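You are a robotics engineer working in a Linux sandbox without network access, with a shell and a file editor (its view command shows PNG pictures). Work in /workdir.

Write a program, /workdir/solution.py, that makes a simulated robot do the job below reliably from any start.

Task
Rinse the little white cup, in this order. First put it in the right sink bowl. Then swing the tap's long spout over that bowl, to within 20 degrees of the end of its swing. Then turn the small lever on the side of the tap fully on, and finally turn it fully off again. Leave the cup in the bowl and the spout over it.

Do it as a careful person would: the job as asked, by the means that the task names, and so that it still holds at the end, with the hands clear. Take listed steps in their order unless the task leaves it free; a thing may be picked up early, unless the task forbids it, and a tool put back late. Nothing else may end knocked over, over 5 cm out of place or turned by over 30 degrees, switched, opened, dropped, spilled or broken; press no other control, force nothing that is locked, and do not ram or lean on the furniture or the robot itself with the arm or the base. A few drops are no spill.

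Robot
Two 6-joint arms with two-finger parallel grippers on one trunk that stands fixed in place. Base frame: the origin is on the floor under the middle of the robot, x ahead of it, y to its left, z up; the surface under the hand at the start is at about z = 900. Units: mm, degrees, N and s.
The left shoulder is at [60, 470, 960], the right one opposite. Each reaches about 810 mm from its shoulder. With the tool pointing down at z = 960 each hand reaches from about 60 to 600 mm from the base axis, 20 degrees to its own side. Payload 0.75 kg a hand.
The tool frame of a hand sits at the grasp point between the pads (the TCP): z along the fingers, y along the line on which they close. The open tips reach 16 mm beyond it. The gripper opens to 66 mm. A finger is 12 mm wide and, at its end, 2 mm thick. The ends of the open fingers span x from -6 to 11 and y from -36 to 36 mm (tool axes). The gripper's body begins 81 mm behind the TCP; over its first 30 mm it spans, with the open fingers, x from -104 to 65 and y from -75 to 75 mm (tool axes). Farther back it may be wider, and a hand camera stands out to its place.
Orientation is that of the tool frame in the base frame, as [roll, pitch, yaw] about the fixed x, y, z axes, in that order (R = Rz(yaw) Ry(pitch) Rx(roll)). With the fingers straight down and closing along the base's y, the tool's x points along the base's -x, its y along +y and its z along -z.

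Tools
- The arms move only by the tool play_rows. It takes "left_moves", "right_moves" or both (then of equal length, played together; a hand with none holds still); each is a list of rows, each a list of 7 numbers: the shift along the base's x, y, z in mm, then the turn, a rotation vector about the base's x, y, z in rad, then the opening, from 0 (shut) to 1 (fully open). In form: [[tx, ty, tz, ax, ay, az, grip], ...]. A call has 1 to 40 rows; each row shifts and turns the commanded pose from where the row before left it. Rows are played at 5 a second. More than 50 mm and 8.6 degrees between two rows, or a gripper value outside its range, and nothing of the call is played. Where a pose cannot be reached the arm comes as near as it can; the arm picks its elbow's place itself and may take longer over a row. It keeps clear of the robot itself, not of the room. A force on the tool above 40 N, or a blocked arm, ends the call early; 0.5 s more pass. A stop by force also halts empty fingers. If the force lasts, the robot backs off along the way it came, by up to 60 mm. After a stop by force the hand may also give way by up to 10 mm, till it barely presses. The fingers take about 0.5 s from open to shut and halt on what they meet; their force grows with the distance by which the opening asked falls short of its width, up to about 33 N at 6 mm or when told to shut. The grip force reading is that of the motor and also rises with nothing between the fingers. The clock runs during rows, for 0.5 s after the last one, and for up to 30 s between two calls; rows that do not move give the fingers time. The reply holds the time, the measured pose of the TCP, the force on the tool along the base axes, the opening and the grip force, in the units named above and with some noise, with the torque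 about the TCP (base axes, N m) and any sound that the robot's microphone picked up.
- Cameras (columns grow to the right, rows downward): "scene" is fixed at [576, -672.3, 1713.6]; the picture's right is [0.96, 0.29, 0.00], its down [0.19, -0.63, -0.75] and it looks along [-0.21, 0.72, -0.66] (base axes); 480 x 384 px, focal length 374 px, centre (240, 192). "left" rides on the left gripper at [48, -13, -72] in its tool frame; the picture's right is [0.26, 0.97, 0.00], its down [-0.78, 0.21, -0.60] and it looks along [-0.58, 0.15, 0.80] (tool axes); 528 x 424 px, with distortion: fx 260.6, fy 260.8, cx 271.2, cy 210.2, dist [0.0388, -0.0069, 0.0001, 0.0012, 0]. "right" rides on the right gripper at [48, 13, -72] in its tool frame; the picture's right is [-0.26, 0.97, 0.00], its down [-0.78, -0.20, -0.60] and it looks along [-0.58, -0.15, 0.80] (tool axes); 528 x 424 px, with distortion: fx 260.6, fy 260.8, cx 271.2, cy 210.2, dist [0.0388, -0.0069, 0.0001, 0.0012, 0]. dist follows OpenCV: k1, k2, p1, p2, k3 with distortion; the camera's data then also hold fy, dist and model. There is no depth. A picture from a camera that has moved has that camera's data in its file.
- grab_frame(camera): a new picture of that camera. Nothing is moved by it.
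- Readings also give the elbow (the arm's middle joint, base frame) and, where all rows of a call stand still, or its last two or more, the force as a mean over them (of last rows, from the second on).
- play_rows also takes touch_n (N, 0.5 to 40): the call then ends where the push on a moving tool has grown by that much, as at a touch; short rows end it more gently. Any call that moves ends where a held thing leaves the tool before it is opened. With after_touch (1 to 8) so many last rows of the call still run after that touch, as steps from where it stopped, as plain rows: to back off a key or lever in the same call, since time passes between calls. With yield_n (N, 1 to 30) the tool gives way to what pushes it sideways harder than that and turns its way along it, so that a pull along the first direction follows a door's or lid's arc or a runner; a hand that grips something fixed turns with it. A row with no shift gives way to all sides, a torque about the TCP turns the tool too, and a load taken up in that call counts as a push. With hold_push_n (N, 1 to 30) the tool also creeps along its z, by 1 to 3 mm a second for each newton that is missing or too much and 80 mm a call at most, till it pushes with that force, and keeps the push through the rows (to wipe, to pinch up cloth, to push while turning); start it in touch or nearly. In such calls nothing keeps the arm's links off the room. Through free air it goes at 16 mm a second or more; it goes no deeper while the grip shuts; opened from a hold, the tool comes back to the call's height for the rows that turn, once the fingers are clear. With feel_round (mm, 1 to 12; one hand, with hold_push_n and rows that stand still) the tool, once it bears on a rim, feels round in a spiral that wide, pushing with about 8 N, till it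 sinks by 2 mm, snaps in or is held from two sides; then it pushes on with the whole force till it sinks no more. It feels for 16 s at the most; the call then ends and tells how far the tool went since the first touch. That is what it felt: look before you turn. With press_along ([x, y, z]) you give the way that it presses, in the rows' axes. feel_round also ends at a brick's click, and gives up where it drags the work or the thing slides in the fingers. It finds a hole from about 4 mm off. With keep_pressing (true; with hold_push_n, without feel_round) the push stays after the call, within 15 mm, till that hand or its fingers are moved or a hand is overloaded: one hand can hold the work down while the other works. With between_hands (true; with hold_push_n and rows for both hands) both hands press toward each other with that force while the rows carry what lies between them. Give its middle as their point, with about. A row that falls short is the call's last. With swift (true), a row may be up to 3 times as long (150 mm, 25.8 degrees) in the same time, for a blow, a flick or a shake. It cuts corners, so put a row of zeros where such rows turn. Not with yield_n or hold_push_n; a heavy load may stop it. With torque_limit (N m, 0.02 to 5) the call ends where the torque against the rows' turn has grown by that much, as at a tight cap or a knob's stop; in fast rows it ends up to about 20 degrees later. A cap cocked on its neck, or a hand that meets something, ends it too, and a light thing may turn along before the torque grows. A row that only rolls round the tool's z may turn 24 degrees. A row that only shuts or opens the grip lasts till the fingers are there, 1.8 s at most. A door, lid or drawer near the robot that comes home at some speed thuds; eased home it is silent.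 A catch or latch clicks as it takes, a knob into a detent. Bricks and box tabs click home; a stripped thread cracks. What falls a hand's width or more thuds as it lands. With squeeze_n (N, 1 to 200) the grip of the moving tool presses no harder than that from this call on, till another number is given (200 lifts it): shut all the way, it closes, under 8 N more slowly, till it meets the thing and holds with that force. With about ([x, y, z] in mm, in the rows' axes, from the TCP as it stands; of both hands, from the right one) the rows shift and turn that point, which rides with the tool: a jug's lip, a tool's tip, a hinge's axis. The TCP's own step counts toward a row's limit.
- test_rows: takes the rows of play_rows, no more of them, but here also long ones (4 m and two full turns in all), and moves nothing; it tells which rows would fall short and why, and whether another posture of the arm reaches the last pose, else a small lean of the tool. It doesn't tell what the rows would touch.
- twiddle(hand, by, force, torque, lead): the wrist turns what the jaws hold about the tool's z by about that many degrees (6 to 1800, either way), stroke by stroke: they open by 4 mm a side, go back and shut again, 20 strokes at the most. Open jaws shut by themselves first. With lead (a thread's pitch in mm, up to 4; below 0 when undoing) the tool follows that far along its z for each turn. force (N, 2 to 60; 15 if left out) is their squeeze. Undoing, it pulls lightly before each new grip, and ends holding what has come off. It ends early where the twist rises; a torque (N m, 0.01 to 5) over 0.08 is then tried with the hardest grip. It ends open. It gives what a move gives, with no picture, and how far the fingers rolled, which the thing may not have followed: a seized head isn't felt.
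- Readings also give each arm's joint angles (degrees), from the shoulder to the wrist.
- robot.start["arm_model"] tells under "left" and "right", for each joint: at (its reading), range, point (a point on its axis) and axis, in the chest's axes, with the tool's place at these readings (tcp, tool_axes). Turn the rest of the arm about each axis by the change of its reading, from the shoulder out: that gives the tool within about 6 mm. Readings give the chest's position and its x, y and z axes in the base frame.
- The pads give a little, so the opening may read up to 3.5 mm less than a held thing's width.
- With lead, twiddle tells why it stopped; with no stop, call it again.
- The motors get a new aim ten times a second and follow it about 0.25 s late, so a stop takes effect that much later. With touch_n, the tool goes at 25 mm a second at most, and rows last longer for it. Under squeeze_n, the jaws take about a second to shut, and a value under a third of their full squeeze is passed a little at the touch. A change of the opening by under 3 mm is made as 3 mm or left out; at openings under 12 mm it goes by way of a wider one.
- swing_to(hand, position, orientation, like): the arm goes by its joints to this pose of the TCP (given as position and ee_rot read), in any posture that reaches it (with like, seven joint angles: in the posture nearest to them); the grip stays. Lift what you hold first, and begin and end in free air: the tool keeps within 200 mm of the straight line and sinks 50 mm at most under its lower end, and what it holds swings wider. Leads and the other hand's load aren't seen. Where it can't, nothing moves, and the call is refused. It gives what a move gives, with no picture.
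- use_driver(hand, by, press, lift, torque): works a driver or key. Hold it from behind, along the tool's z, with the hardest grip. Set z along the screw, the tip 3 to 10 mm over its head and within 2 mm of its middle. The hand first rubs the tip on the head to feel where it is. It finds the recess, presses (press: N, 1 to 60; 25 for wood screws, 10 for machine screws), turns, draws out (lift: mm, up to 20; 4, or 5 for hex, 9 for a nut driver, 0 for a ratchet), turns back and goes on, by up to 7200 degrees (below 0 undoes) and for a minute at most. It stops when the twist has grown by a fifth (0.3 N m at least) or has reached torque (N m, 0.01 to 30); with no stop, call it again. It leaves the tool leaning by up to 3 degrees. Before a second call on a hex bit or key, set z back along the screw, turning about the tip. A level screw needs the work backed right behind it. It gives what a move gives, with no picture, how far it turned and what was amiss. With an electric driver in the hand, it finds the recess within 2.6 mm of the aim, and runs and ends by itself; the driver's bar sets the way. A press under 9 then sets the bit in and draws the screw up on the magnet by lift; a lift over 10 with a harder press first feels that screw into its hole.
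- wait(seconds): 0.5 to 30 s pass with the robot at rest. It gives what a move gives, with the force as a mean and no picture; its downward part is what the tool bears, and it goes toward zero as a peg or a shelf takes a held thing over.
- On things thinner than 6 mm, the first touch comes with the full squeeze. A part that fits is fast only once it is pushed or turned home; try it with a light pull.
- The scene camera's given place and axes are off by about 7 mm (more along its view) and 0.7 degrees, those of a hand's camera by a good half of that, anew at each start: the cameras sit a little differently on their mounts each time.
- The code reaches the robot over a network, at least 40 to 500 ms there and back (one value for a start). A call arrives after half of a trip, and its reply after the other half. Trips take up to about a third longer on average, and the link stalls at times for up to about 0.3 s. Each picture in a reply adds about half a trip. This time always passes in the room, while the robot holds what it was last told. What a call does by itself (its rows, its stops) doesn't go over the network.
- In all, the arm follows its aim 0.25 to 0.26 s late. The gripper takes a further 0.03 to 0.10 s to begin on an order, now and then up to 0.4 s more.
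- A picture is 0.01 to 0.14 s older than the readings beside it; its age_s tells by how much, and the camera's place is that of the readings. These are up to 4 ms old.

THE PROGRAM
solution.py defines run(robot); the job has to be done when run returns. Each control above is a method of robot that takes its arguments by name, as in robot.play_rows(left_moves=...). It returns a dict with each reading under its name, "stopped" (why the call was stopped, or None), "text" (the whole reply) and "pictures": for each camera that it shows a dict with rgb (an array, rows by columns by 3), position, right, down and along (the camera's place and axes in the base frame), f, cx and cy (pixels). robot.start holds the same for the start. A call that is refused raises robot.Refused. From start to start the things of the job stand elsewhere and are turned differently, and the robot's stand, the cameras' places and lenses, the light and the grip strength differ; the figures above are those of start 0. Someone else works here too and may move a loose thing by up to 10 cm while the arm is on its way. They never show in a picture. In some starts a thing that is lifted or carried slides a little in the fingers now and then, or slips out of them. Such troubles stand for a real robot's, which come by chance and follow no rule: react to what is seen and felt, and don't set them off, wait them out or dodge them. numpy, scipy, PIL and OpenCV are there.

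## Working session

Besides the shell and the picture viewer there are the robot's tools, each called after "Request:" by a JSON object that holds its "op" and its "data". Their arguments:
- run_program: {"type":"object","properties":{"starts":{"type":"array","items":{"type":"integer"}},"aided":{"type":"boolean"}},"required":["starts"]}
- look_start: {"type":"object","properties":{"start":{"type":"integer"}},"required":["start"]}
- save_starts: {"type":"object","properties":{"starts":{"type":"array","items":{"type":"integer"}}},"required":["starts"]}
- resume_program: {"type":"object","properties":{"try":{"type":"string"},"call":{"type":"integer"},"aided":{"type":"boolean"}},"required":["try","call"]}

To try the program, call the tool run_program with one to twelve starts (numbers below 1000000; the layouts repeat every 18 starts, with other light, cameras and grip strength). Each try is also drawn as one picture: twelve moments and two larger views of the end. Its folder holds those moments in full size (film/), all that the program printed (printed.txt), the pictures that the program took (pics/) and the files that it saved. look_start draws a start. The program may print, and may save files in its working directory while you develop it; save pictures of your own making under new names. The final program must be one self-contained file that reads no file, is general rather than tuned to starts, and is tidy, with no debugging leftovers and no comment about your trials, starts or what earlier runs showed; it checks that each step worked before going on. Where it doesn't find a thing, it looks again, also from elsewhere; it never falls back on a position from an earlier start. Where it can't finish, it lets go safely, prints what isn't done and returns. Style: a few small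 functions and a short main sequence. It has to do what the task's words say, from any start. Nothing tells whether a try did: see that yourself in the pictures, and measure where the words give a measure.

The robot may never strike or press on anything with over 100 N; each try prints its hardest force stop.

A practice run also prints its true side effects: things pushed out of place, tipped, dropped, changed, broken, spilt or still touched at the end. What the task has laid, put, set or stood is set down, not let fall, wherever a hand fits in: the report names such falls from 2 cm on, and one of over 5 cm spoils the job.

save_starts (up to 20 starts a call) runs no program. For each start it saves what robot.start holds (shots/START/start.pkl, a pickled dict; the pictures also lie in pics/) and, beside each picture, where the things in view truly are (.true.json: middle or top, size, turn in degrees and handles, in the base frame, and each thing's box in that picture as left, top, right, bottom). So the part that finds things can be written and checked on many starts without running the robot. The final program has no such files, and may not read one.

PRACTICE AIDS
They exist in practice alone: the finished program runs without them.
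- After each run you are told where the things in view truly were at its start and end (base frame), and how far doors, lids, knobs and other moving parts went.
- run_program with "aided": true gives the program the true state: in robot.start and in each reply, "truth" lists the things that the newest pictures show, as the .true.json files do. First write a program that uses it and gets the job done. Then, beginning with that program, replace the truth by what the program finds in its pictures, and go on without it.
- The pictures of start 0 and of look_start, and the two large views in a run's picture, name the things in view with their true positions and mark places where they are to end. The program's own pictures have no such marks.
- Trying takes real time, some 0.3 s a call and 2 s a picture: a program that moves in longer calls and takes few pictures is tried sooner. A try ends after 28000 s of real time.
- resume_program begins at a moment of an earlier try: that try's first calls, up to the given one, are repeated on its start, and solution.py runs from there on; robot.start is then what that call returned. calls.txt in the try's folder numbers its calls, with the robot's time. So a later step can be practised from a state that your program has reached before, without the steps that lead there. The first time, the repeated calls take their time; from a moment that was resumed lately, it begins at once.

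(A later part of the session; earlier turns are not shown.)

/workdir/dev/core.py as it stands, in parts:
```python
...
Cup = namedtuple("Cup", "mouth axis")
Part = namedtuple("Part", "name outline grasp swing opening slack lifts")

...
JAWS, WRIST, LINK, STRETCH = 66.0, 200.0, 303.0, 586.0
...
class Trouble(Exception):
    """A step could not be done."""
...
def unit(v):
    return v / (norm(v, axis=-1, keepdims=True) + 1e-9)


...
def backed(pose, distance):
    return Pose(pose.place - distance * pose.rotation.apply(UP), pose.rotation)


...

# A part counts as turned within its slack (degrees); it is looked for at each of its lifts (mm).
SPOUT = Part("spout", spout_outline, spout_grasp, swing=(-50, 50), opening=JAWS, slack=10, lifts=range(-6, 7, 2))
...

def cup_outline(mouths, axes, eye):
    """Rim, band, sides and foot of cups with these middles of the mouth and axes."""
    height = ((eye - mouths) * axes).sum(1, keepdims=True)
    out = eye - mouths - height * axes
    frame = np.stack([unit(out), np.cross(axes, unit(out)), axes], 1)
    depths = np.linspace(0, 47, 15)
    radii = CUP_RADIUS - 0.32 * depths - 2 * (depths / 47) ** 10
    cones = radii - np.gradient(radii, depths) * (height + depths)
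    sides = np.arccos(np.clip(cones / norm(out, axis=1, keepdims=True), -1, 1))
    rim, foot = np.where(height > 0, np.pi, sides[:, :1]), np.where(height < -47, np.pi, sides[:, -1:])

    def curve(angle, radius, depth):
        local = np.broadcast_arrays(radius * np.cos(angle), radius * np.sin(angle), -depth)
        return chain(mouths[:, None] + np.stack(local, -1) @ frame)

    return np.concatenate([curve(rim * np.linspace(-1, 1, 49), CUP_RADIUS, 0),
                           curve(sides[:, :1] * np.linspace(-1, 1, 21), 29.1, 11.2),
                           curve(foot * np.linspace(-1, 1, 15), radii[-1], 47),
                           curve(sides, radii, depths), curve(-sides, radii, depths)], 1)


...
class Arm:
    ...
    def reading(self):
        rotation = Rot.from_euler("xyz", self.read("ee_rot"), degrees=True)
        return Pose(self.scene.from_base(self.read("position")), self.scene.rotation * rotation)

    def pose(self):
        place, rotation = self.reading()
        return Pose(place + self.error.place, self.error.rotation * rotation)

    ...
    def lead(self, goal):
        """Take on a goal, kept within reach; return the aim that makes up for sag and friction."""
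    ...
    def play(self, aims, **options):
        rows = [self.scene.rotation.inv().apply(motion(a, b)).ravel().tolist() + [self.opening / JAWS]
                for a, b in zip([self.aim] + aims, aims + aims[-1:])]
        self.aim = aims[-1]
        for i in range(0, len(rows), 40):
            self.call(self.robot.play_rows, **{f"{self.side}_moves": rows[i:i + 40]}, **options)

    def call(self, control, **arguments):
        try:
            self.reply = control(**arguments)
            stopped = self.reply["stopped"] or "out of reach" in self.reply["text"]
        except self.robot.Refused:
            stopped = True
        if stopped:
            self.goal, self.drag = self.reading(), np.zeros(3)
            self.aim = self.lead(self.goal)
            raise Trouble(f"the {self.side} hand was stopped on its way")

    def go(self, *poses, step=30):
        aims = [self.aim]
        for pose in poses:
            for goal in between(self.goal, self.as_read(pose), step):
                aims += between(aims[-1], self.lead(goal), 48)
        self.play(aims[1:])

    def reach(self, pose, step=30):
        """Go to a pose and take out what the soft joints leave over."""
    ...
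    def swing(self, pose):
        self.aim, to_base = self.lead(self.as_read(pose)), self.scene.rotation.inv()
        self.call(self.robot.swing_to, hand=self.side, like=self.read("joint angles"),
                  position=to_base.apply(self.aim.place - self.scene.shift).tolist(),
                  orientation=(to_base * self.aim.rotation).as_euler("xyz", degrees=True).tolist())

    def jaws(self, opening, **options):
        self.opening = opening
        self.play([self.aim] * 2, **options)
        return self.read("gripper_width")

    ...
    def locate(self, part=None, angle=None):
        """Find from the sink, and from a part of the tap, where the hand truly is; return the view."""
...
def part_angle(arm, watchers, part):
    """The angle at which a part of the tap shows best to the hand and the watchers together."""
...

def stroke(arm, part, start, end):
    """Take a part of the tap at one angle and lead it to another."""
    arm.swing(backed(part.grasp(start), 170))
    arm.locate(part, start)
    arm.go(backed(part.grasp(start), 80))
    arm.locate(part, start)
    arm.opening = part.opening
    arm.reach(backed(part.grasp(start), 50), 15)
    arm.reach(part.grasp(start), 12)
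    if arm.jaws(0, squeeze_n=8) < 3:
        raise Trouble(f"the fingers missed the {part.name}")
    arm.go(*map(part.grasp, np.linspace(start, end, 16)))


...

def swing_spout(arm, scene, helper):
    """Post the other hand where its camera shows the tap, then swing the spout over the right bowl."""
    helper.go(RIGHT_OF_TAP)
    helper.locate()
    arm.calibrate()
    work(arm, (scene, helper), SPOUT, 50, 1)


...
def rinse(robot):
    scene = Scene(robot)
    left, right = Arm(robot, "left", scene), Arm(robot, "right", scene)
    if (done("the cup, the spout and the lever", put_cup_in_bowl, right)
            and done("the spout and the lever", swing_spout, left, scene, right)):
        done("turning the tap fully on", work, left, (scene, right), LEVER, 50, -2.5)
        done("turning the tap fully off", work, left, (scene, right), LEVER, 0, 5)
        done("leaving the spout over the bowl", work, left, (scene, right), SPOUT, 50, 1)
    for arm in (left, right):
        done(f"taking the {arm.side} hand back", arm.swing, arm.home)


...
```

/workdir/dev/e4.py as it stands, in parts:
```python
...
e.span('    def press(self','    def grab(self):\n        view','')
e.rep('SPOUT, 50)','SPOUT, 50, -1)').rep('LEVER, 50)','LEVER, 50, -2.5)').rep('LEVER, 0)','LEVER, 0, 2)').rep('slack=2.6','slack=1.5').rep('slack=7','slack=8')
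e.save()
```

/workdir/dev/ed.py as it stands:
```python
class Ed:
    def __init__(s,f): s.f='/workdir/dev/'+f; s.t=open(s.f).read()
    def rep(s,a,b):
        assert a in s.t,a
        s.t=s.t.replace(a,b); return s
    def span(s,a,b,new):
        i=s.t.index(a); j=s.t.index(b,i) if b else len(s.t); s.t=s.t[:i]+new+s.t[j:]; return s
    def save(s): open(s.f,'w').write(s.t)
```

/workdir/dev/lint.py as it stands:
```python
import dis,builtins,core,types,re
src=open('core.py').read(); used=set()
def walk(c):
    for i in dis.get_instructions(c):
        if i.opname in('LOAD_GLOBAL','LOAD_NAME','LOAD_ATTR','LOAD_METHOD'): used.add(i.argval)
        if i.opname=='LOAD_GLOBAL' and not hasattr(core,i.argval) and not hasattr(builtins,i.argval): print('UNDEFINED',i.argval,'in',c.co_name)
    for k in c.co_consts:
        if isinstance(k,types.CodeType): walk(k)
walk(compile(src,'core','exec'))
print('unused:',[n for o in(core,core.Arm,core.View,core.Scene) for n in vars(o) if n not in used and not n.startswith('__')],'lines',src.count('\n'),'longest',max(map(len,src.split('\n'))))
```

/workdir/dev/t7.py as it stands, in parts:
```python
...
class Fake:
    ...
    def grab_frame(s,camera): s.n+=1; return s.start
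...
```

View /workdir/runs/026_start67/film.png

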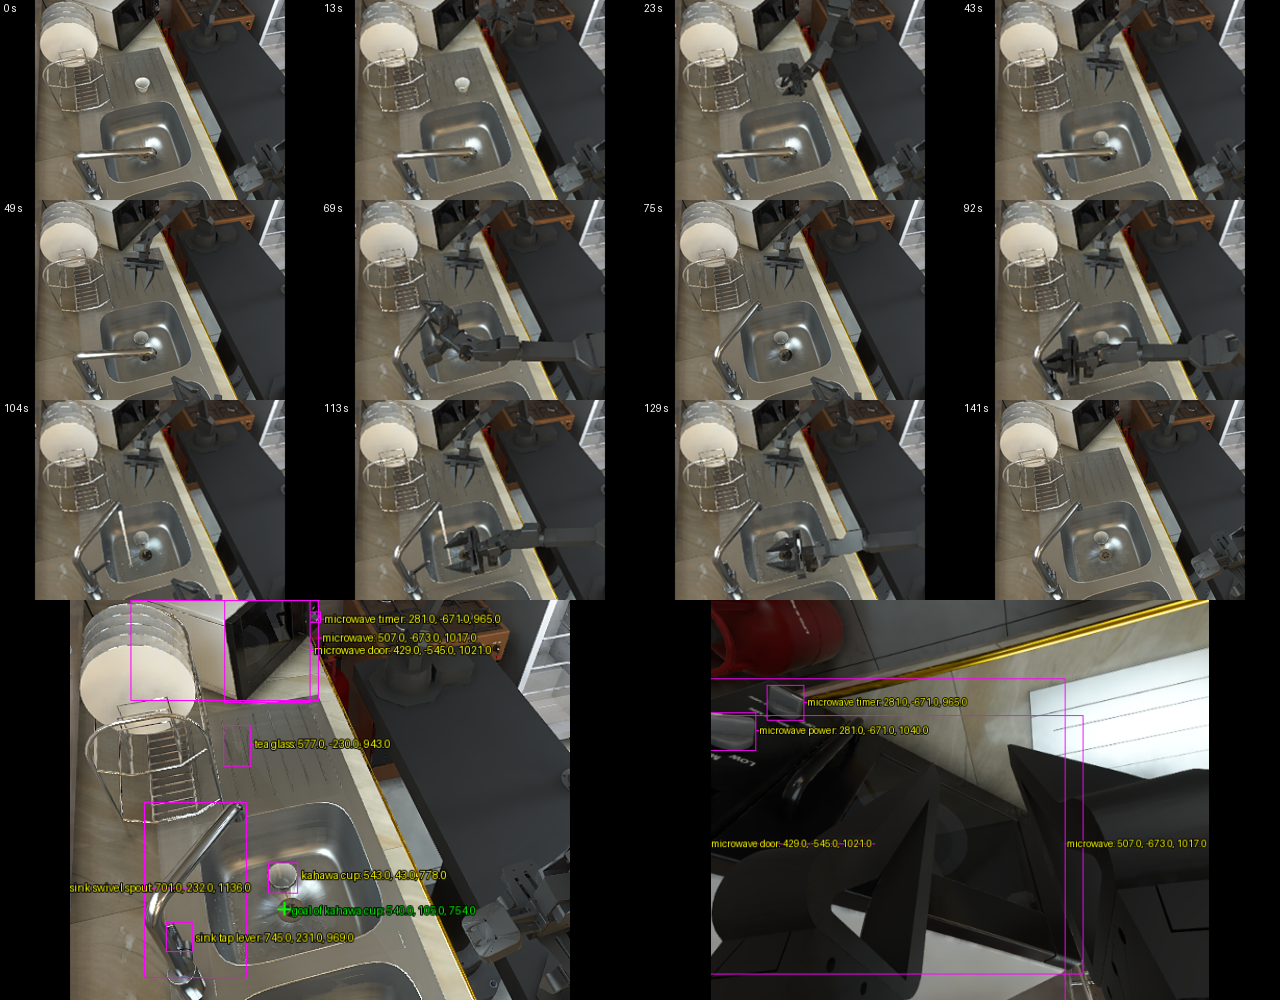

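Request:
{"op": "resume_program", "data": {"try": "025_start67", "call": 16, "aided": true}}

```text
start 67: the program ran to its end; ended at 168 s after 96 calls; force stops 0; side effects: none; picture: runs/027_start67/film.png
truly, at the start (base frame, mm): kahawa cup middle [488.0, -137.0, 927.0], turned -125.0 degrees; sink right top [540.0, 105.0, 754.0], turned -90.0 degrees; sink swivel spout middle [680.0, 291.0, 1136.0], turned to -10.0 degrees (shut -50.0, open 50.0); sink tap lever middle [745.0, 231.0, 969.0], turned to 0.0 degrees (shut 0.0, open 50.0); microwave door middle [429.0, -545.0, 1021.0], turned to 0.0 degrees (shut 0.0, open 100.0); microwave power middle [281.0, -671.0, 1040.0], turned to 100.0 degrees (shut 0.0, open 100.0); microwave timer middle [281.0, -671.0, 965.0], turned to 0.0 degrees (shut 0.0, open 180.0); microwave middle [507.0, -673.0, 1017.0], turned -134.0 degrees; tea glass middle [577.0, -230.0, 943.0], turned -90.0 degrees; sandwich maker plug middle [290.0, 833.0, 921.0], turned 142.0 degrees
truly, at the end (base frame, mm): kahawa cup middle [567.0, 59.0, 778.0], turned -60.0 degrees; sink right top [540.0, 105.0, 754.0], turned -90.0 degrees; sink swivel spout middle [699.0, 233.0, 1136.0], turned to 45.9 degrees (shut -50.0, open 50.0); sink tap lever middle [745.0, 231.0, 969.0], turned to -0.0 degrees (shut 0.0, open 50.0); tea glass middle [577.0, -230.0, 943.0], turned -90.0 degrees; dish rack middle [736.0, -240.0, 1054.0], turned -90.0 degrees; white plate middle [738.0, -189.0, 1168.0], turned 0.0 degrees; white plate middle [738.0, -223.0, 1168.0], turned 0.0 degrees; white plate middle [738.0, -257.0, 1168.0], turned 0.0 degrees; white plate middle [738.0, -291.0, 1168.0], turned 0.0 degrees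; white plate middle [738.0, -325.0, 1168.0], turned 0.0 degrees; microwave door middle [429.0, -545.0, 1021.0], turned to 0.0 degrees (shut 0.0, open 100.0)
truly, parts that move: sink swivel spout turns from -50 (shut) to 50 (open) degrees: -10 at the start, -10 to 45.9 on the way, 45.9 at the end; sink tap lever turns from 0 (shut) to 50 (open) degrees: 0 at the start, 0 to 47.4 on the way, -0 at the end; microwave door turns from 0 (shut) to 100 (open) degrees: 0 at the start, 0 to 0 on the way, 0 at the end; microwave power turns from 0 (shut) to 100 (open) degrees: 100 at the start, 100 to 100 on the way, 100 at the end; microwave timer turns from 0 (shut) to 180 (open) degrees: 0 at the start, 0 to 0 on the way, 0 at the end
```

```bash
cd /workdir/dev && ./p 27 67
```

```text
== /workdir/runs/027_start67
 #1 pic scene T:cup[42 -218 927]t0 T:sp-10.0 T:lv0.0 T:gl[37 -335 943]
sink [533.8 126.3 -0.] R[0. 0. 0.7] q 0.53 dt 2.23
 #2 r t28 [-169 -209 1098] e[1 1 -2] s598 F31 w40 g0 J[0 116 -2] 
 #3 r t29 [-169 -208 1094] e[1 1 -6] s598 F26 w66 g0 J[0 115 -2] 
locate #5 ([-4 20 5] R[0.6 3. 1.]) q 0.54 
mount right [7.2 -1.3 -6.1]
 #6 r t34 [-33 -46 985] e[-1 -2 -8] s586 F9 w66 g0 J[-8 51 -9] 
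locate #7 ([-4 18 0] R[0.3 2.4 -1.8]) q 0.53 
pitch 40
 #8 r t37 [-215 -318 1108] e[0 2 -2] s465 F16 w66 g0 J[-9 82 28] 
locate #9 ([-11 18 3] R[0.8 3.6 -0.4]) q 0.56 
cup #9 ([43 -217 952] [0.01 -0. 1.]) q 0.42 
 #10 r t41 [-18 -188 1032] e[-2 -3 -2] s549 F22 w40 g0 J[-44 63 52] 
 #11 r t42 [-14 -183 1034] e[0 0 -2] s554 F25 w40 g0 J[-44 63 51] 
cup #12 ([34 -207 962] [0.04 -0.03 1.]) q 0.60 
 #13 r t44 [28 -179 988] e[-1 0 -2] s569 F27 w40 g0 J[-43 60 50] 
cup #14 ([36 -208 960] [0.01 -0. 1.]) q 0.62 held [21 -24 27][-0.68 -0.2 -0.71]
 #15 r t47 [37 -181 948] e[0 -1 -2] s564 F8 w40 g0 J[-46 56 54] T:cup[42 -218 928]t1
cup #16 ([36 -208 958] [0.04 -0.02 1.]) q 0.53 held [0 -28 -7][-0.7 -0.21 -0.68]
 #17 r t54 [39 -181 950] e[2 -2 0] s563 F15 w11 g28 J[-46 55 53] T:cup[44 -212 929]t7
cup #18 ([36 -203 959] [-0.06 -0.05 1.]) q 0.56 held [1 -22 -8][-0.63 -0.25 -0.74]
 #19 r t56 [40 -182 977] e[0 0 -8] s572 F9 w5 g28 J[-44 59 48] T:cup[50 -213 957]t16
cup #20 ([37 -204 987] [-0.23 -0.03 0.97]) q 0.56 held [1 -24 -8][-0.49 -0.2 -0.85]
 #21 r t60 [0 -32 815] e[-2 -1 -3] s584 F29 w5 g28 J[-16 30 1] T:cup[24 -51 802]t15
cup #22 ([16 -49 825] [-0.12 -0.2 0.97]) q 0.63 held [0 -25 -7][-0.48 -0.23 -0.85]
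 #23 r t62 [-1 -32 794] e[-1 -1 0] s584 F22 w5 g28 J[-17 28 2] T:cup[23 -52 782]t15
 #24 r t64 [-2 -34 785] e[-2 -2 -9] s585 F23 w32 g0 J[-17 28 2] T:cup[22 -54 782]t19
 #25 r t65 [-4 -34 813] e[-2 0 -10] s584 F35 w32 g0 J[-15 31 0] T:cup[27 -46 778]t0
cup #26 ([22 -39 802] [0.01 0.02 1.]) q 0.49 held [2 -21 18][-0.66 -0.22 -0.72]
 #27 r t69 [-26 -59 1016] e[-2 1 -7] s586 F8 w32 g0 J[-10 52 -6] 
 #28 r t71 [-20 -111 1063] e[0 -1 -7] s534 F26 w32 g0 J[42 34 -53] 
locate #29 ([-3 13 4] R[2. 1.3 -1.1]) q 0.60 
locate #31 ([-2 23 -2] R[-0.1 -0.5 3.3]) q 0.67 
mount left [-0.8 -4.5 -5.4]
 #32 l t76 [-22 319 1161] e[-2 -1 -4] s461 F5 w66 g0 J[85 85 -10] 
locate #33 ([-9 19 -3] R[-1.6 2.6 0.9]) q 0.59 
ANGLE spout 35 -8.0 (0.27 0.54)
 #36 l t78 [-41 334 1177] e[0 -1 -5] s430 F16 w66 g0 J[90 79 -15] 
locate #37 ([-10 18 2] R[-1.8 2.4 0.9]) q 0.62 
 #38 l t80 [8 261 1174] e[-3 -1 -5] s448 F15 w66 g0 J[93 66 -16] 
locate #39 ([-8 19 2] R[-1.9 2.4 0.8]) q 0.57 
 #40 l t82 [26 237 1174] e[-2 0 -4] s460 F16 w66 g0 J[94 63 -16] 
 #41 l t84 [28 237 1178] e[-1 0 -3] s463 F18 w66 g0 J[94 62 -15] 
 #42 l t85 [56 197 1173] e[-1 1 -3] s483 F17 w66 g0 J[94 57 -14] 
 #43 l t86 [56 196 1176] e[-1 1 -3] s485 F17 w66 g0 J[94 57 -14] 
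 #44 l t91 [58 196 1177] e[0 0 -2] s486 F12 w20 g8 J[94 57 -13] 
 #45 l t95 [107 57 1175] e[-4 -2 -1] s547 F23 w17 g6 J[89 40 -4] T:sp45.9
 #46 l t96 [110 56 1173] e[-1 -2 -3] s548 F22 w66 g0 J[88 40 -3] 
 #47 l t98 [27 179 1173] e[3 0 -6] s458 F19 w66 g0 J[96 54 -16] 
 #48 l t100 [27 179 1172] e[3 0 -6] s457 F19 w66 g0 J[96 54 -16] 
 #49 l t101 [-18 320 1160] e[2 0 -5] s457 F4 w66 g0 J[86 81 -15] 
locate #50 ([-3 21 2] R[-1.6 2.9 0.2]) q 0.62 
ANGLE spout 52 45.5 (0.24 0.22 0.52)
 #53 l t103 [-19 320 1160] e[1 0 -5] s450 F18 w66 g0 J[86 82 -16] 
locate #54 ([-3 21 2] R[-1.6 2.9 0.2]) q 0.63 
ANGLE lever 56 0.0 (0.43)
 #57 l t108 [38 149 1058] e[-1 1 -2] s387 F8 w66 g0 J[40 -34 145] 
locate #58 ([-3 20 1] R[-3.8 1.8 -0.1]) q 0.56 
 #59 l t110 [124 136 1050] e[-2 0 2] s467 F17 w66 g0 J[46 -26 136] 
locate #60 ([-3 20 -4] R[-4.3 1.1 -0.5]) q 0.53 
 #61 l t112 [155 132 1043] e[-1 0 0] s496 F19 w51 g0 J[52 -22 128] 
 #62 l t114 [205 126 1034] e[0 1 -2] s541 F21 w42 g0 J[64 -18 115] 
 #63 l t118 [207 127 1035] e[2 2 -1] s542 F11 w7 g18 J[64 -18 115] T:lv0.2
 #64 l t122 [149 127 1015] e[2 2 4] s505 F22 w7 g18 J[90 -18 92] T:lv47.3
 #65 l t123 [147 125 1013] e[0 0 2] s504 F14 w42 g0 J[90 -19 92] T:lv47.4
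 #66 l t126 [8 144 1061] e[0 -1 -2] s397 F17 w42 g0 J[84 -25 101] 
 #67 l t127 [7 144 1060] e[0 -1 -3] s396 F15 w66 g0 J[85 -25 101] 
 #68 l t130 [-20 319 1162] e[0 -1 -3] s455 F17 w66 g0 J[83 80 -12] 
locate #69 ([-4 20 -3] R[-2.1 2.7 0.7]) q 0.60 
ANGLE lever 71 48.5 (0.36)
 #72 l t132 [-20 320 1163] e[0 0 -2] s455 F6 w66 g0 J[85 81 -14] 
locate #73 ([2 22 -2] R[-2.1 2.9 -0.6]) q 0.61 
ANGLE lever 75 48.0 (0.46)
 #76 l t136 [-11 147 1066] e[0 0 -3] s375 F17 w66 g0 J[79 -27 109] 
locate #77 ([-4 19 2] R[-3.9 1.4 0.3]) q 0.55 
 #78 l t139 [71 137 1034] e[-1 2 -3] s438 F15 w66 g0 J[76 -21 108] 
locate #79 ([-5 18 0] R[-3.8 1.1 0.6]) q 0.52 
 #80 l t142 [100 132 1025] e[0 0 -2] s463 F11 w42 g0 J[80 -19 103] 
 #81 l t144 [145 125 1009] e[-2 0 -2] s500 F16 w42 g0 J[87 -17 96] 
 #82 l t147 [146 126 1009] e[-1 1 -2] s502 F14 w9 g17 J[88 -17 95] 
 #83 l t151 [211 124 1032] e[0 -1 -4] s546 F24 w6 g8 J[58 -16 121] T:lv-0.0
 #84 l t152 [212 123 1034] e[0 -2 -2] s546 F14 w42 g0 J[56 -16 123] 
 #85 l t155 [64 145 1049] e[0 0 -3] s411 F18 w42 g0 J[39 -31 144] 
 #86 l t156 [64 145 1049] e[-1 0 -3] s410 F17 w66 g0 J[39 -31 143] 
 #87 l t159 [-18 320 1158] e[2 0 -7] s458 F7 w66 g0 J[83 81 -12] 
locate #88 ([-2 20 -2] R[-1.9 2.9 0.4]) q 0.62 
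ANGLE lever 90 0.0 (0.37)
 #91 l t161 [-18 321 1159] e[2 1 -6] s452 F19 w66 g0 J[86 82 -15] 
locate #92 ([-3 20 -1] R[-1.9 2.8 0.3]) q 0.62 
ANGLE spout 94 46.0 (0.21 0.47)
 #95 l t165 [-236 341 1153] e[1 -1 -5] s462 F8 w66 g0 J[-2 107 5] 
 #96 r t168 [-45 -219 1008] e[0 -1 -4] s528 F3 w32 g0 J[134 -68 -119] 
```

```bash
cd /workdir/dev && for r in 19 20 21 22 23 24 25 26 27; do for d in /workdir/runs/0${r}_start*; do echo -n "$(basename $d) "; grep -E 'T:lv(4|5)|ANGLE lever|stopped' $d/printed.txt | sed -E 's/ +/ /g; s/\[ /[/g; s/J\[[^]]*\]//; s/#[0-9]+ l t[0-9]+//; s/ANGLE lever [0-9]+/A/; s/\([0-9. ]*\)//' | cut -c1-90 | tr '\n' '|'; echo; done; done
```

```text
019_start36 A 0.0 |A 49.5 |A 50.0 |A 0.5 |
019_start38 A 0.0 |A 50.0 |A 50.0 |A 0.0 |
019_start39 A 1.0 |A 50.0 |A 50.0 |A 1.0 |
019_start40 A 0.0 |A 46.5 |  [146 126 1010] e[0 0 0] s481 F7 w8 g19  stopped in row 17 (left hand): the force on the |Looking again: the left hand was stopped on its way.|A 50.0 |A 50.0 |A 0.0 |
019_start41 A 1.0 |A 50.0 |A 49.5 |A 0.0 |
019_start42 A 0.0 |  [155 126 1011] e[0 0 0] s486 F7 w8 g25  stopped in row 17 (left hand): the force on the |Looking again: the left hand was stopped on its way.|A 50.0 |A 50.0 |A 0.0 |
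019_start43 A 0.0 |A 50.0 |A 50.0 |  [209 124 1031] e[0 0 0] s529 F20 w5 g7  stopped in row 17 (left hand): the held thing le|Looking again: the left hand was stopped on its way.|A 1.0 |
019_start44 A 0.5 |A 48.5 |A 49.0 |A 1.0 |
019_start45 A 0.0 |A 49.5 |A 50.0 |A 0.0 |
019_start46 A 0.0 |A 49.5 |A 48.0 |A 0.0 |
019_start47 A 0.0 |A 50.0 |A 50.0 |A 0.5 |
019_start49 
020_start49 
021_start49 A 0.0 |A 48.0 |A 50.0 |A 49.5 |A 0.0 |
022_start38 Looking again: the right hand was stopped on its way.|Looking again: the right hand was stopped on its way.|Looking again: the right hand was stopped on its way.|Looking again: the right hand was stopped on its way.|Looking again: the right hand was stopped on its way.|Looking again: the right hand was stopped on its way.|
022_start41 
022_start44 Looking again: the right hand was stopped on its way.|Looking again: the right hand was stopped on its way.|Looking again: the right hand was stopped on its way.|Looking again: the right hand was stopped on its way.|Looking again: the right hand was stopped on its way.|Looking again: the right hand was stopped on its way.|
022_start49 Looking again: the right hand was stopped on its way.|Looking again: the right hand was stopped on its way.|Looking again: the right hand was stopped on its way.|Looking again: the right hand was stopped on its way.|Looking again: the right hand was stopped on its way.|Looking again: the right hand was stopped on its way.|
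023_start41 
023_start44 
023_start49 
024_start41 
024_start44 
024_start46 
025_start48 A 0.5 |A 50.0 |A 50.0 |A 1.0 |
025_start50 A 0.0 |A 49.5 |A 49.5 |A 0.5 |
025_start51 A 0.0 |A 50.0 |A 50.0 |A 0.0 |
025_start52 A 0.5 |A 48.0 |A 50.0 |A 50.0 |A 0.0 |
025_start53 A 0.0 |A 50.0 |A 50.0 |A 0.5 |
025_start55 A 0.0 |A 50.0 |A 50.0 |A 0.0 |
025_start67 
025_start85 A 0.5 |A 50.0 |A 50.0 |A 0.5 |
026_start67 A 0.0 |  [148 126 1015] e[0 1 4] s501 F33 w7 g19  T:lv50.0|A 50.0 |A 50.0 |  [147 126 1007] e[1 1 -1] s501 F13 w9 g18  T:lv49.2|A 0.0 |
027_start67 A 0.0 |  [149 127 1015] e[2 2 4] s505 F22 w7 g18  T:lv47.3|  [147 125 1013] e[0 0 2] s504 F14 w42 g0  T:lv47.4|A 48.5 |A 48.0 |A 0.0 |
```

```bash
cd /workdir/runs/027_start67 && sed -n '1,3p;60,84p' calls.txt | cut -c1-140; cat /workdir/dev/taponly.py
```

```text
1 0.1 s grab_frame
2 4.6 s swing_to
3 5.8 s play_rows
60 90.7 s play_rows
61 94.7 s play_rows
62 96.1 s play_rows
63 98.5 s play_rows
64 99.7 s play_rows
65 101.0 s swing_to
66 101.1 s grab_frame
67 102.2 s grab_frame
68 102.3 s grab_frame
69 103.4 s swing_to
70 103.5 s grab_frame
71 104.5 s grab_frame
72 104.6 s grab_frame
73 107.8 s swing_to
74 107.9 s grab_frame
75 110.2 s play_rows
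76 110.3 s grab_frame
77 112.3 s play_rows
78 114.2 s play_rows
79 117.8 s play_rows
80 121.8 s play_rows
81 123.2 s play_rows
82 125.6 s play_rows
83 127.0 s play_rows
84 129.8 s swing_to

def put_cup_in_bowl(arm):
    arm.swing(OVER_BOARD[1]); arm.calibrate()
```

```bash
cd /workdir && cat > solution.py <<'E'
import numpy as np
def run(robot):
    def lv():
        r=robot.grab_frame(camera='left')
        return [t['now'] for t in r['truth'] if t['name']=='sink tap lever']
    print(robot.start['left_position'],robot.start['left_contact_force'],lv())
    a=np.radians(48); d=[-np.cos(a),0,-np.sin(a)]
    for f in (2,3,4,6,8):
        r=robot.play_rows(left_moves=[[0]*7]*5,hold_push_n=f,press_along=d)
        print(f,r['time'],r['left_position'],r['left_contact_force'],r['left_gripper_width'],r['left_grip_force'],r['stopped'],lv())
    print(r['text'])
    r=robot.play_rows(left_moves=[[0]*7]*3)
    print(r['time'],r['left_position'],r['left_contact_force'],r['stopped'],lv())
E
```

```text
(no output)
```

Request:
{"op": "resume_program", "data": {"try": "027_start67", "call": 80, "aided": true}}

```text
start 67: the program ran to its end; ended at 132 s after 13 calls; force stops 1, the hardest at 40 N; side effects: sink tap lever is still touched; picture: runs/028_start67/film.png
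truly, at the start (base frame, mm): kahawa cup middle [488.0, -137.0, 927.0], turned -125.0 degrees; sink right top [540.0, 105.0, 754.0], turned -90.0 degrees; sink swivel spout middle [680.0, 291.0, 1136.0], turned to -10.0 degrees (shut -50.0, open 50.0); sink tap lever middle [745.0, 231.0, 969.0], turned to 0.0 degrees (shut 0.0, open 50.0); microwave door middle [429.0, -545.0, 1021.0], turned to 0.0 degrees (shut 0.0, open 100.0); microwave power middle [281.0, -671.0, 1040.0], turned to 100.0 degrees (shut 0.0, open 100.0); microwave timer middle [281.0, -671.0, 965.0], turned to 0.0 degrees (shut 0.0, open 180.0); microwave middle [507.0, -673.0, 1017.0], turned -134.0 degrees; tea glass middle [577.0, -230.0, 943.0], turned -90.0 degrees; sandwich maker plug middle [290.0, 833.0, 921.0], turned 142.0 degrees
truly, at the end (base frame, mm): kahawa cup middle [567.0, 59.0, 778.0], turned -60.0 degrees; sink swivel spout middle [699.0, 233.0, 1136.0], turned to 45.9 degrees (shut -50.0, open 50.0); sink tap lever middle [737.0, 231.0, 965.0], turned to 50.0 degrees (shut 0.0, open 50.0); tea glass middle [577.0, -230.0, 943.0], turned -90.0 degrees; white plate middle [738.0, -189.0, 1168.0], turned 0.0 degrees; dish rack middle [736.0, -240.0, 1054.0], turned -90.0 degrees; white plate middle [738.0, -223.0, 1168.0], turned 0.0 degrees; white plate middle [738.0, -257.0, 1168.0], turned 0.0 degrees; white plate middle [738.0, -291.0, 1168.0], turned 0.0 degrees; sink plug middle [745.0, 580.0, 916.0], turned -90.0 degrees; sponge middle [850.0, 550.0, 916.0]; white plate middle [738.0, -325.0, 1168.0], turned 0.0 degrees
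truly, parts that move: sink swivel spout turns from -50 (shut) to 50 (open) degrees: -10 at the start, -10 to 45.9 on the way, 45.9 at the end; sink tap lever turns from 0 (shut) to 50 (open) degrees: 0 at the start, 0 to 50 on the way, 50 at the end; microwave door turns from 0 (shut) to 100 (open) degrees: 0 at the start, 0 to 0 on the way, 0 at the end; microwave power turns from 0 (shut) to 100 (open) degrees: 100 at the start, 100 to 100 on the way, 100 at the end; microwave timer turns from 0 (shut) to 180 (open) degrees: 0 at the start, 0 to 0 on the way, 0 at the end
[686.9, 231.4, 1019.0] [21.3, -7.4, 0.6] [47.4]
2 123.5 [686.5, 231.5, 1018.8] [19.9, -8.2, -0.3] 7.0 18.3 None [47.6]
3 125.3 [684.6, 231.6, 1016.5] [21.1, -8.0, -0.6] 7.0 18.4 None [49.7]
4 127.0 [684.1, 231.6, 1016.4] [25.0, -9.9, -0.5] 7.0 18.2 None [50.0]
6 128.8 [683.9, 232.0, 1016.6] [18.8, -5.6, -0.3] 7.0 18.4 None [50.0]
8 130.1 [683.7, 232.0, 1016.7] [2.2, -0.8, 0.9] 7.0 18.0 stopped in row 3 (left hand): the force on the tool passed its limit at 40 N (the readings are from after the stop); the commanded pose is now the measured one [50.0]
time: 130.1
left_position: [683.7, 232.0, 1016.7]
left_ee_rot: [-167.9, -71.2, -19.5]
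left_contact_force: [2.2, -0.8, 0.9]
left_mean force: [28.57, -10.36, 0.0]
left_wrist_torque: [0.13, -0.42, 0.55]
left_gripper_width: 7.0
left_grip_force: 18.0
left_joint angles: [26.4, 31.0, 0.0, 79.8, 85.7, -18.7, 96.8]
left_elbow: [244.0, 379.0, 1186.1]
right_position: [516.0, -5.1, 1074.5]
right_ee_rot: [-174.4, 60.7, -108.9]
right_contact_force: [5.0, 2.9, 2.8]
right_mean force: [3.37, 2.4, -0.51]
right_wrist_torque: [-0.19, 0.15, 0.21]
right_gripper_width: 31.5
right_grip_force: 0.0
right_joint angles: [38.9, 27.4, 0.0, 67.8, 42.4, 34.2, -53.5]
right_elbow: [208.9, -350.2, 1199.0]
left joints allow a turn about the tool's z of: [270.0, -80.0]
chest position: [0.5, -0.2, 960.0]
chest axes: [[1.0, 0.0, -0.0007], [0.0, 1.0, 0.0002], [0.0007, -0.0002, 1.0]]
stops so far: 1, the hardest at 40 N
stopped in row 3 (left hand): the force on the tool passed its limit at 40 N (the readings are from after the stop); the commanded pose is now the measured one
131.4 [683.9, 231.9, 1016.7] [1.8, 0.0, -0.9] None [50.0]
```

```bash
cd /workdir/dev && cp core.py core_v27.py && python - <<'E'
from ed import Ed
e=Ed('core.py')
e.rep('''        if stopped:
            self.goal, self.drag = self.reading(), np.zeros(3)
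            self.aim = self.lead(self.goal)
            raise Trouble(f"the {self.side} hand was stopped on its way")
''','''        if stopped:
            self.go_on_from_here()
            raise Trouble(f"the {self.side} hand was stopped on its way")

    def go_on_from_here(self):
        self.goal, self.drag = self.reading(), np.zeros(3)
        self.aim = self.lead(self.goal)
''')
e.rep('''    def jaws(self''','''    def push(self, way, force):
        """Creep along a way for some seconds, pushing no harder than this."""
        self.play([self.aim] * 14, hold_push_n=force, press_along=self.scene.rotation.inv().apply(unit(way)).tolist())
        self.go_on_from_here()

    def jaws(self''')
e.span("def stroke(","def swing_spout",'''def stroke(arm, part, start, end, force):
    """Take a part of the tap at one angle, lead it nearly to this end of its swing and ease it home."""
    arm.swing(backed(part.grasp(start), 170))
    arm.locate(part, start)
    arm.go(backed(part.grasp(start), 80))
    arm.locate(part, start)
    arm.opening = part.opening
    arm.reach(backed(part.grasp(start), 50), 15)
    arm.reach(part.grasp(start), 12)
    if arm.jaws(0, squeeze_n=8) < 3:
        raise Trouble(f"the fingers missed the {part.name}")
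    nearly = np.clip(start, end - 6, end + 6)
    arm.go(*map(part.grasp, np.linspace(start, nearly, 16)))
    arm.push(part.grasp(end).place - part.grasp(nearly).place, force)


def work(arm, watchers, part, end):
    """Turn a part of the tap, a little more firmly each time, till it is seen at this end of its swing."""
    angle = part_angle(arm, watchers, part)
    for force in range(4, 9):
        if abs(angle - end) <= part.slack:
            return
        try:
            stroke(arm, part, angle, end, force)
        except Trouble as trouble:
            print(f"Looking again: {trouble}.")
        arm.jaws(part.opening)
        arm.go(backed(arm.pose(), 150), step=20)
        arm.jaws(JAWS)
        angle = part_angle(arm, watchers, part)
    if abs(angle - end) > part.slack:
        raise Trouble(f"the {part.name} stands at {angle:.0f} degrees, not at {end}")


''')
e.rep("SPOUT, 50, 1)","SPOUT, 50)").rep("LEVER, 50, -2.5)","LEVER, 50)").rep("LEVER, 0, 5)","LEVER, 0)")
e.save()
E
python lint.py; cat core.py wrap.py taponly.py > ../solution.py
```

```text
unused: ['run'] lines 740 longest 119
```

Request:
{"op": "run_program", "data": {"starts": [40,42,67], "aided": true}}

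```text
start 40: the program ran to its end; ended at 173 s after 91 calls; force stops 0; side effects: none; picture: runs/029_start40/film.png
truly, at the start (base frame, mm): kahawa cup middle [443.0, -159.0, 927.0], turned -43.0 degrees; sink right top [490.0, 55.0, 754.0], turned -90.0 degrees; sink swivel spout middle [630.0, 241.0, 1136.0], turned to -10.0 degrees (shut -50.0, open 50.0); sink tap lever middle [695.0, 181.0, 969.0], turned to 0.0 degrees (shut 0.0, open 50.0); microwave door middle [379.0, -595.0, 1021.0], turned to 0.0 degrees (shut 0.0, open 100.0); microwave middle [457.0, -723.0, 1017.0], turned -134.0 degrees; tea glass middle [517.0, -280.0, 943.0], turned -90.0 degrees; sandwich maker plug middle [240.0, 783.0, 921.0], turned 142.0 degrees; white plate middle [688.0, -375.0, 1168.0], turned 0.0 degrees; white plate middle [688.0, -341.0, 1168.0], turned 0.0 degrees; flask stopper middle [528.0, 815.0, 1142.0], turned -30.0 degrees; white plate middle [688.0, -307.0, 1168.0], turned 0.0 degrees; white plate middle [688.0, -273.0, 1168.0], turned 0.0 degrees; dish rack middle [686.0, -290.0, 1054.0], turned -90.0 degrees; vacuum flask middle [543.0, 806.0, 1011.0], turned -30.0 degrees
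truly, at the end (base frame, mm): kahawa cup middle [443.0, -159.0, 927.0], turned -43.0 degrees; sink right top [490.0, 55.0, 754.0], turned -90.0 degrees; sink swivel spout middle [647.0, 185.0, 1136.0], turned to 43.6 degrees (shut -50.0, open 50.0); sink tap lever middle [695.0, 181.0, 969.0], turned to -0.0 degrees (shut 0.0, open 50.0); microwave door middle [379.0, -595.0, 1021.0], turned to 0.0 degrees (shut 0.0, open 100.0); microwave timer middle [231.0, -721.0, 965.0], turned to 0.0 degrees (shut 0.0, open 180.0); microwave middle [457.0, -723.0, 1017.0], turned -134.0 degrees; tea glass middle [517.0, -280.0, 943.0], turned -90.0 degrees; sandwich maker plug middle [240.0, 783.0, 921.0], turned 142.0 degrees; white plate middle [688.0, -375.0, 1168.0], turned 0.0 degrees; white plate middle [688.0, -341.0, 1168.0], turned 0.0 degrees; flask stopper middle [528.0, 815.0, 1142.0], turned -30.0 degrees; white plate middle [688.0, -307.0, 1168.0], turned 0.0 degrees; white plate middle [688.0, -273.0, 1168.0], turned 0.0 degrees
truly, parts that move: sink swivel spout turns from -50 (shut) to 50 (open) degrees: -10 at the start, -10 to 43.6 on the way, 43.6 at the end; sink tap lever turns from 0 (shut) to 50 (open) degrees: 0 at the start, 0 to 50 on the way, -0 at the end; microwave door turns from 0 (shut) to 100 (open) degrees: 0 at the start, 0 to 0 on the way, 0 at the end; microwave timer turns from 0 (shut) to 180 (open) degrees: 0 at the start, 0 to 0 on the way, 0 at the end

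start 42: the program ran to its end; ended at 137 s after 76 calls; force stops 1, the hardest at 40 N; side effects: none; picture: runs/029_start42/film.png
truly, at the start (base frame, mm): kahawa cup middle [421.0, -171.0, 927.0], turned -13.0 degrees; sink right top [490.0, 55.0, 754.0], turned -90.0 degrees; sink swivel spout middle [630.0, 241.0, 1136.0], turned to -10.0 degrees (shut -50.0, open 50.0); sink tap lever middle [695.0, 181.0, 969.0], turned to 0.0 degrees (shut 0.0, open 50.0); microwave door middle [379.0, -595.0, 1021.0], turned to 0.0 degrees (shut 0.0, open 100.0); microwave middle [457.0, -723.0, 1017.0], turned -134.0 degrees; tea glass middle [535.0, -280.0, 943.0], turned -90.0 degrees; sandwich maker plug middle [240.0, 783.0, 921.0], turned 142.0 degrees; white plate middle [688.0, -375.0, 1168.0], turned 0.0 degrees; white plate middle [688.0, -341.0, 1168.0], turned 0.0 degrees; flask stopper middle [528.0, 815.0, 1142.0], turned -30.0 degrees; white plate middle [688.0, -307.0, 1168.0], turned 0.0 degrees; white plate middle [688.0, -273.0, 1168.0], turned 0.0 degrees; dish rack middle [686.0, -290.0, 1054.0], turned -90.0 degrees; vacuum flask middle [543.0, 806.0, 1011.0], turned -30.0 degrees
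truly, at the end (base frame, mm): kahawa cup middle [421.0, -171.0, 927.0], turned -13.0 degrees; sink right top [490.0, 55.0, 754.0], turned -90.0 degrees; sink swivel spout middle [650.0, 182.0, 1136.0], turned to 46.5 degrees (shut -50.0, open 50.0); sink tap lever middle [695.0, 181.0, 969.0], turned to -0.0 degrees (shut 0.0, open 50.0); microwave door middle [379.0, -595.0, 1021.0], turned to 0.0 degrees (shut 0.0, open 100.0); microwave middle [457.0, -723.0, 1017.0], turned -134.0 degrees; tea glass middle [535.0, -280.0, 943.0], turned -90.0 degrees; sandwich maker plug middle [240.0, 783.0, 921.0], turned 142.0 degrees; white plate middle [688.0, -375.0, 1168.0], turned 0.0 degrees; white plate middle [688.0, -341.0, 1168.0], turned 0.0 degrees; flask stopper middle [528.0, 815.0, 1142.0], turned -30.0 degrees; white plate middle [688.0, -307.0, 1168.0], turned 0.0 degrees; white plate middle [688.0, -273.0, 1168.0], turned 0.0 degrees; dish rack middle [686.0, -290.0, 1054.0], turned -90.0 degrees; vacuum flask middle [543.0, 806.0, 1011.0], turned -30.0 degrees; white plate middle [688.0, -239.0, 1168.0], turned 0.0 degrees
truly, parts that move: sink swivel spout turns from -50 (shut) to 50 (open) degrees: -10 at the start, -10 to 46.5 on the way, 46.5 at the end; sink tap lever turns from 0 (shut) to 50 (open) degrees: 0 at the start, 0 to 50 on the way, -0 at the end; microwave door turns from 0 (shut) to 100 (open) degrees: 0 at the start, 0 to 0 on the way, 0 at the end

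start 67: the program ran to its end; ended at 118 s after 77 calls; force stops 1, the hardest at 40 N; side effects: none; picture: runs/029_start67/film.png
truly, at the start (base frame, mm): kahawa cup middle [488.0, -137.0, 927.0], turned -125.0 degrees; sink right top [540.0, 105.0, 754.0], turned -90.0 degrees; sink swivel spout middle [680.0, 291.0, 1136.0], turned to -10.0 degrees (shut -50.0, open 50.0); sink tap lever middle [745.0, 231.0, 969.0], turned to 0.0 degrees (shut 0.0, open 50.0); microwave door middle [429.0, -545.0, 1021.0], turned to 0.0 degrees (shut 0.0, open 100.0); microwave power middle [281.0, -671.0, 1040.0], turned to 100.0 degrees (shut 0.0, open 100.0); microwave timer middle [281.0, -671.0, 965.0], turned to 0.0 degrees (shut 0.0, open 180.0); microwave middle [507.0, -673.0, 1017.0], turned -134.0 degrees; tea glass middle [577.0, -230.0, 943.0], turned -90.0 degrees; sandwich maker plug middle [290.0, 833.0, 921.0], turned 142.0 degrees
truly, at the end (base frame, mm): kahawa cup middle [488.0, -137.0, 927.0], turned -125.0 degrees; sink right top [540.0, 105.0, 754.0], turned -90.0 degrees; sink swivel spout middle [699.0, 233.0, 1136.0], turned to 45.9 degrees (shut -50.0, open 50.0); sink tap lever middle [745.0, 231.0, 969.0], turned to -0.0 degrees (shut 0.0, open 50.0); microwave door middle [429.0, -545.0, 1021.0], turned to 0.0 degrees (shut 0.0, open 100.0); microwave power middle [281.0, -671.0, 1040.0], turned to 100.0 degrees (shut 0.0, open 100.0); microwave timer middle [281.0, -671.0, 965.0], turned to 0.0 degrees (shut 0.0, open 180.0); microwave middle [507.0, -673.0, 1017.0], turned -134.0 degrees; tea glass middle [577.0, -230.0, 943.0], turned -90.0 degrees
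truly, parts that move: sink swivel spout turns from -50 (shut) to 50 (open) degrees: -10 at the start, -10 to 45.9 on the way, 45.9 at the end; sink tap lever turns from 0 (shut) to 50 (open) degrees: 0 at the start, 0 to 50 on the way, -0 at the end; microwave door turns from 0 (shut) to 100 (open) degrees: 0 at the start, 0 to 0 on the way, 0 at the end; microwave power turns from 0 (shut) to 100 (open) degrees: 100 at the start, 100 to 100 on the way, 100 at the end; microwave timer turns from 0 (shut) to 180 (open) degrees: 0 at the start, 0 to 0 on the way, 0 at the end
```

```bash
cd /workdir/dev && ./p 29 | grep -E '==|T:lv|T:sp|ANGLE|stopped|g[1-9]' | grep -v ' r t' | sed -E 's/J\[[^]]*\]//' | cut -c1-130
```

```text
== /workdir/runs/029_start40
 #1 pic scene T:cup[-47 -214 927]t0 T:sp-10.0 T:lv0.0 T:gl[27 -335 943]
ANGLE spout 12 -9.5 (0.20 0.19 0.30)
 #19 l t32 [58 200 1175] e[1 0 -1] s438 F8 w21 g6  
 #20 l t37 [94 68 1175] e[-3 -3 -1] s501 F20 w17 g8  T:sp38.9
 #21 l t40 [103 58 1176] e[6 -12 0] s512 F21 w17 g7  T:sp43.5
 #22 l t43 [103 58 1176] e[0 0 0] s512 F3 w66 g0  T:sp43.6
ANGLE spout 28 43.5 (0.14 0.18 0.40)
ANGLE lever 32 0.0 (0.47)
 #39 l t70 [206 127 1034] e[1 2 -2] s517 F20 w7 g22  
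 #40 l t74 [154 128 1018] e[3 3 4] s484 F25 w7 g23  T:lv43.0
 #41 l t78 [151 128 1015] e[0 3 1] s481 F25 w7 g23  T:lv46.0
 #42 l t80 [149 127 1011] e[-2 -1 -4] s480 F18 w42 g0  T:lv46.1
ANGLE lever 48 47.5 (0.33)
 #55 l t104 [147 126 1009] e[0 1 -1] s482 F12 w9 g20  T:lv46.0
 #56 l t109 [147 126 1009] e[0 1 -1] s482 F12 w9 g20  T:lv45.7
 #57 l t112 [140 125 1002] e[-7 0 -8] s473 F26 w10 g10  T:lv50.0
 #58 l t115 [140 125 1002] e[0 0 0] s473 F2 w41 g0  T:lv49.8
ANGLE lever 64 50.0 (0.40)
ANGLE lever 68 49.5 (0.39)
 #76 l t144 [149 125 1010] e[1 1 0] s482 F8 w8 g21  T:lv49.6
 #77 l t148 [196 123 1039] e[-1 -2 4] s512 F21 w6 g8  T:lv11.0
 #78 l t152 [211 123 1039] e[14 -2 4] s525 F26 w6 g8  T:lv-0.0
ANGLE lever 85 0.0 (0.37)
ANGLE spout 89 43.5 (0.13 0.19 0.47)
== /workdir/runs/029_start42
 #1 pic scene T:cup[-69 -226 927]t0 T:sp-10.0 T:lv0.0 T:gl[45 -335 943]
ANGLE spout 12 -7.5 (0.17 0.28 0.54)
 #20 l t33 [58 195 1177] e[0 0 -1] s447 F12 w21 g9  
 #21 l t38 [97 71 1177] e[0 1 1] s509 F19 w19 g8  T:sp43.5
 #22 l t42 [102 66 1178] e[5 -5 2] s516 F19 w19 g7  T:sp46.4
 #23 l t43 [104 65 1174] e[2 -1 -4] s517 F16 w66 g0  T:sp46.5
ANGLE spout 29 50.0 (0.19 0.11 0.31)
ANGLE lever 33 0.0 (0.38)
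 #40 l t69 [206 126 1033] e[1 1 -3] s522 F16 w6 g21  T:lv-0.0
 #41 l t74 [156 128 1012] e[5 3 -2] s491 F33 w7 g22  T:lv50.0
 #42 l t77 [155 128 1012] e[0 0 0] s491 F5 w7 g23  stopped in row 15 (left hand): the force on the tool passed its limit at 40 N (
Looking again: the left hand was stopped on its way.
ANGLE lever 49 50.0 (0.45)
ANGLE lever 53 50.0 (0.47)
 #61 l t108 [146 126 1009] e[0 2 -1] s486 F6 w9 g21  T:lv49.7
 #62 l t113 [196 124 1030] e[-1 -1 -6] s514 F20 w9 g6  T:lv2.6
 #63 l t117 [202 124 1031] e[6 -1 -5] s520 F24 w8 g6  T:lv-0.0
ANGLE lever 70 0.5 (0.40)
ANGLE spout 74 50.0 (0.15 0.16 0.48)
== /workdir/runs/029_start67
 #1 pic scene T:cup[-52 -242 927]t0 T:sp-10.0 T:lv0.0 T:gl[37 -335 943]
ANGLE spout 12 -10.0 (0.15 0.27 0.51)
 #20 l t29 [58 201 1175] e[0 -1 -3] s481 F8 w20 g5  
 #21 l t34 [96 68 1174] e[-2 -3 -2] s531 F16 w17 g8  T:sp39.8
 #22 l t37 [108 55 1174] e[11 -15 -2] s545 F23 w17 g7  T:sp45.9
ANGLE spout 29 46.0 (0.22 0.28 0.68)
ANGLE lever 33 0.0 (0.39)
 #40 l t61 [206 126 1033] e[1 1 -3] s541 F17 w7 g21  T:lv-0.0
 #41 l t65 [153 126 1010] e[2 1 -4] s505 F35 w7 g24  T:lv50.0
 #42 l t67 [153 126 1010] e[0 0 0] s505 F4 w8 g23  stopped in row 7 (left hand): the force on the tool passed its limit at 40 N (t
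Looking again: the left hand was stopped on its way.
ANGLE lever 49 50.0 (0.44)
ANGLE lever 53 50.0 (0.46)
 #62 l t94 [148 126 1009] e[0 2 -1] s503 F6 w9 g18  T:lv48.5
 #63 l t98 [197 126 1030] e[0 1 -6] s535 F20 w9 g6  T:lv2.5
 #64 l t102 [205 125 1030] e[8 0 -5] s543 F25 w7 g9  T:lv-0.0
ANGLE lever 71 0.0 (0.37)
ANGLE spout 75 46.0 (0.22 0.36)
```

```bash
cd /workdir/dev && python - <<'E'
from ed import Ed
e=Ed('core.py')
e.rep("[self.aim] * 14","[self.aim] * 30").rep("range(4, 9)","range(5, 10)")
e.rep("np.clip(start, end - 6, end + 6)","np.clip(start, end - part.ease, end + part.ease)")
e.rep('"name outline grasp swing opening slack lifts"','"name outline grasp swing opening ease slack lifts"')
e.span("# A part counts as","def cup_outline",'''# A part is eased over its last degrees, counts as turned within its slack and is looked for at its lifts (mm).
SPOUT = Part("spout", spout_outline, spout_grasp, (-50, 50), JAWS, ease=5, slack=10, lifts=range(-6, 7, 2))
LEVER = Part("lever", lever_outline, lever_grasp, (0, 50), 42, ease=13, slack=1.5, lifts=[0])


''')
e.save()
E
python lint.py; cat core.py wrap.py taponly.py > ../solution.py
```

```text
unused: ['run'] lines 740 longest 119
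```

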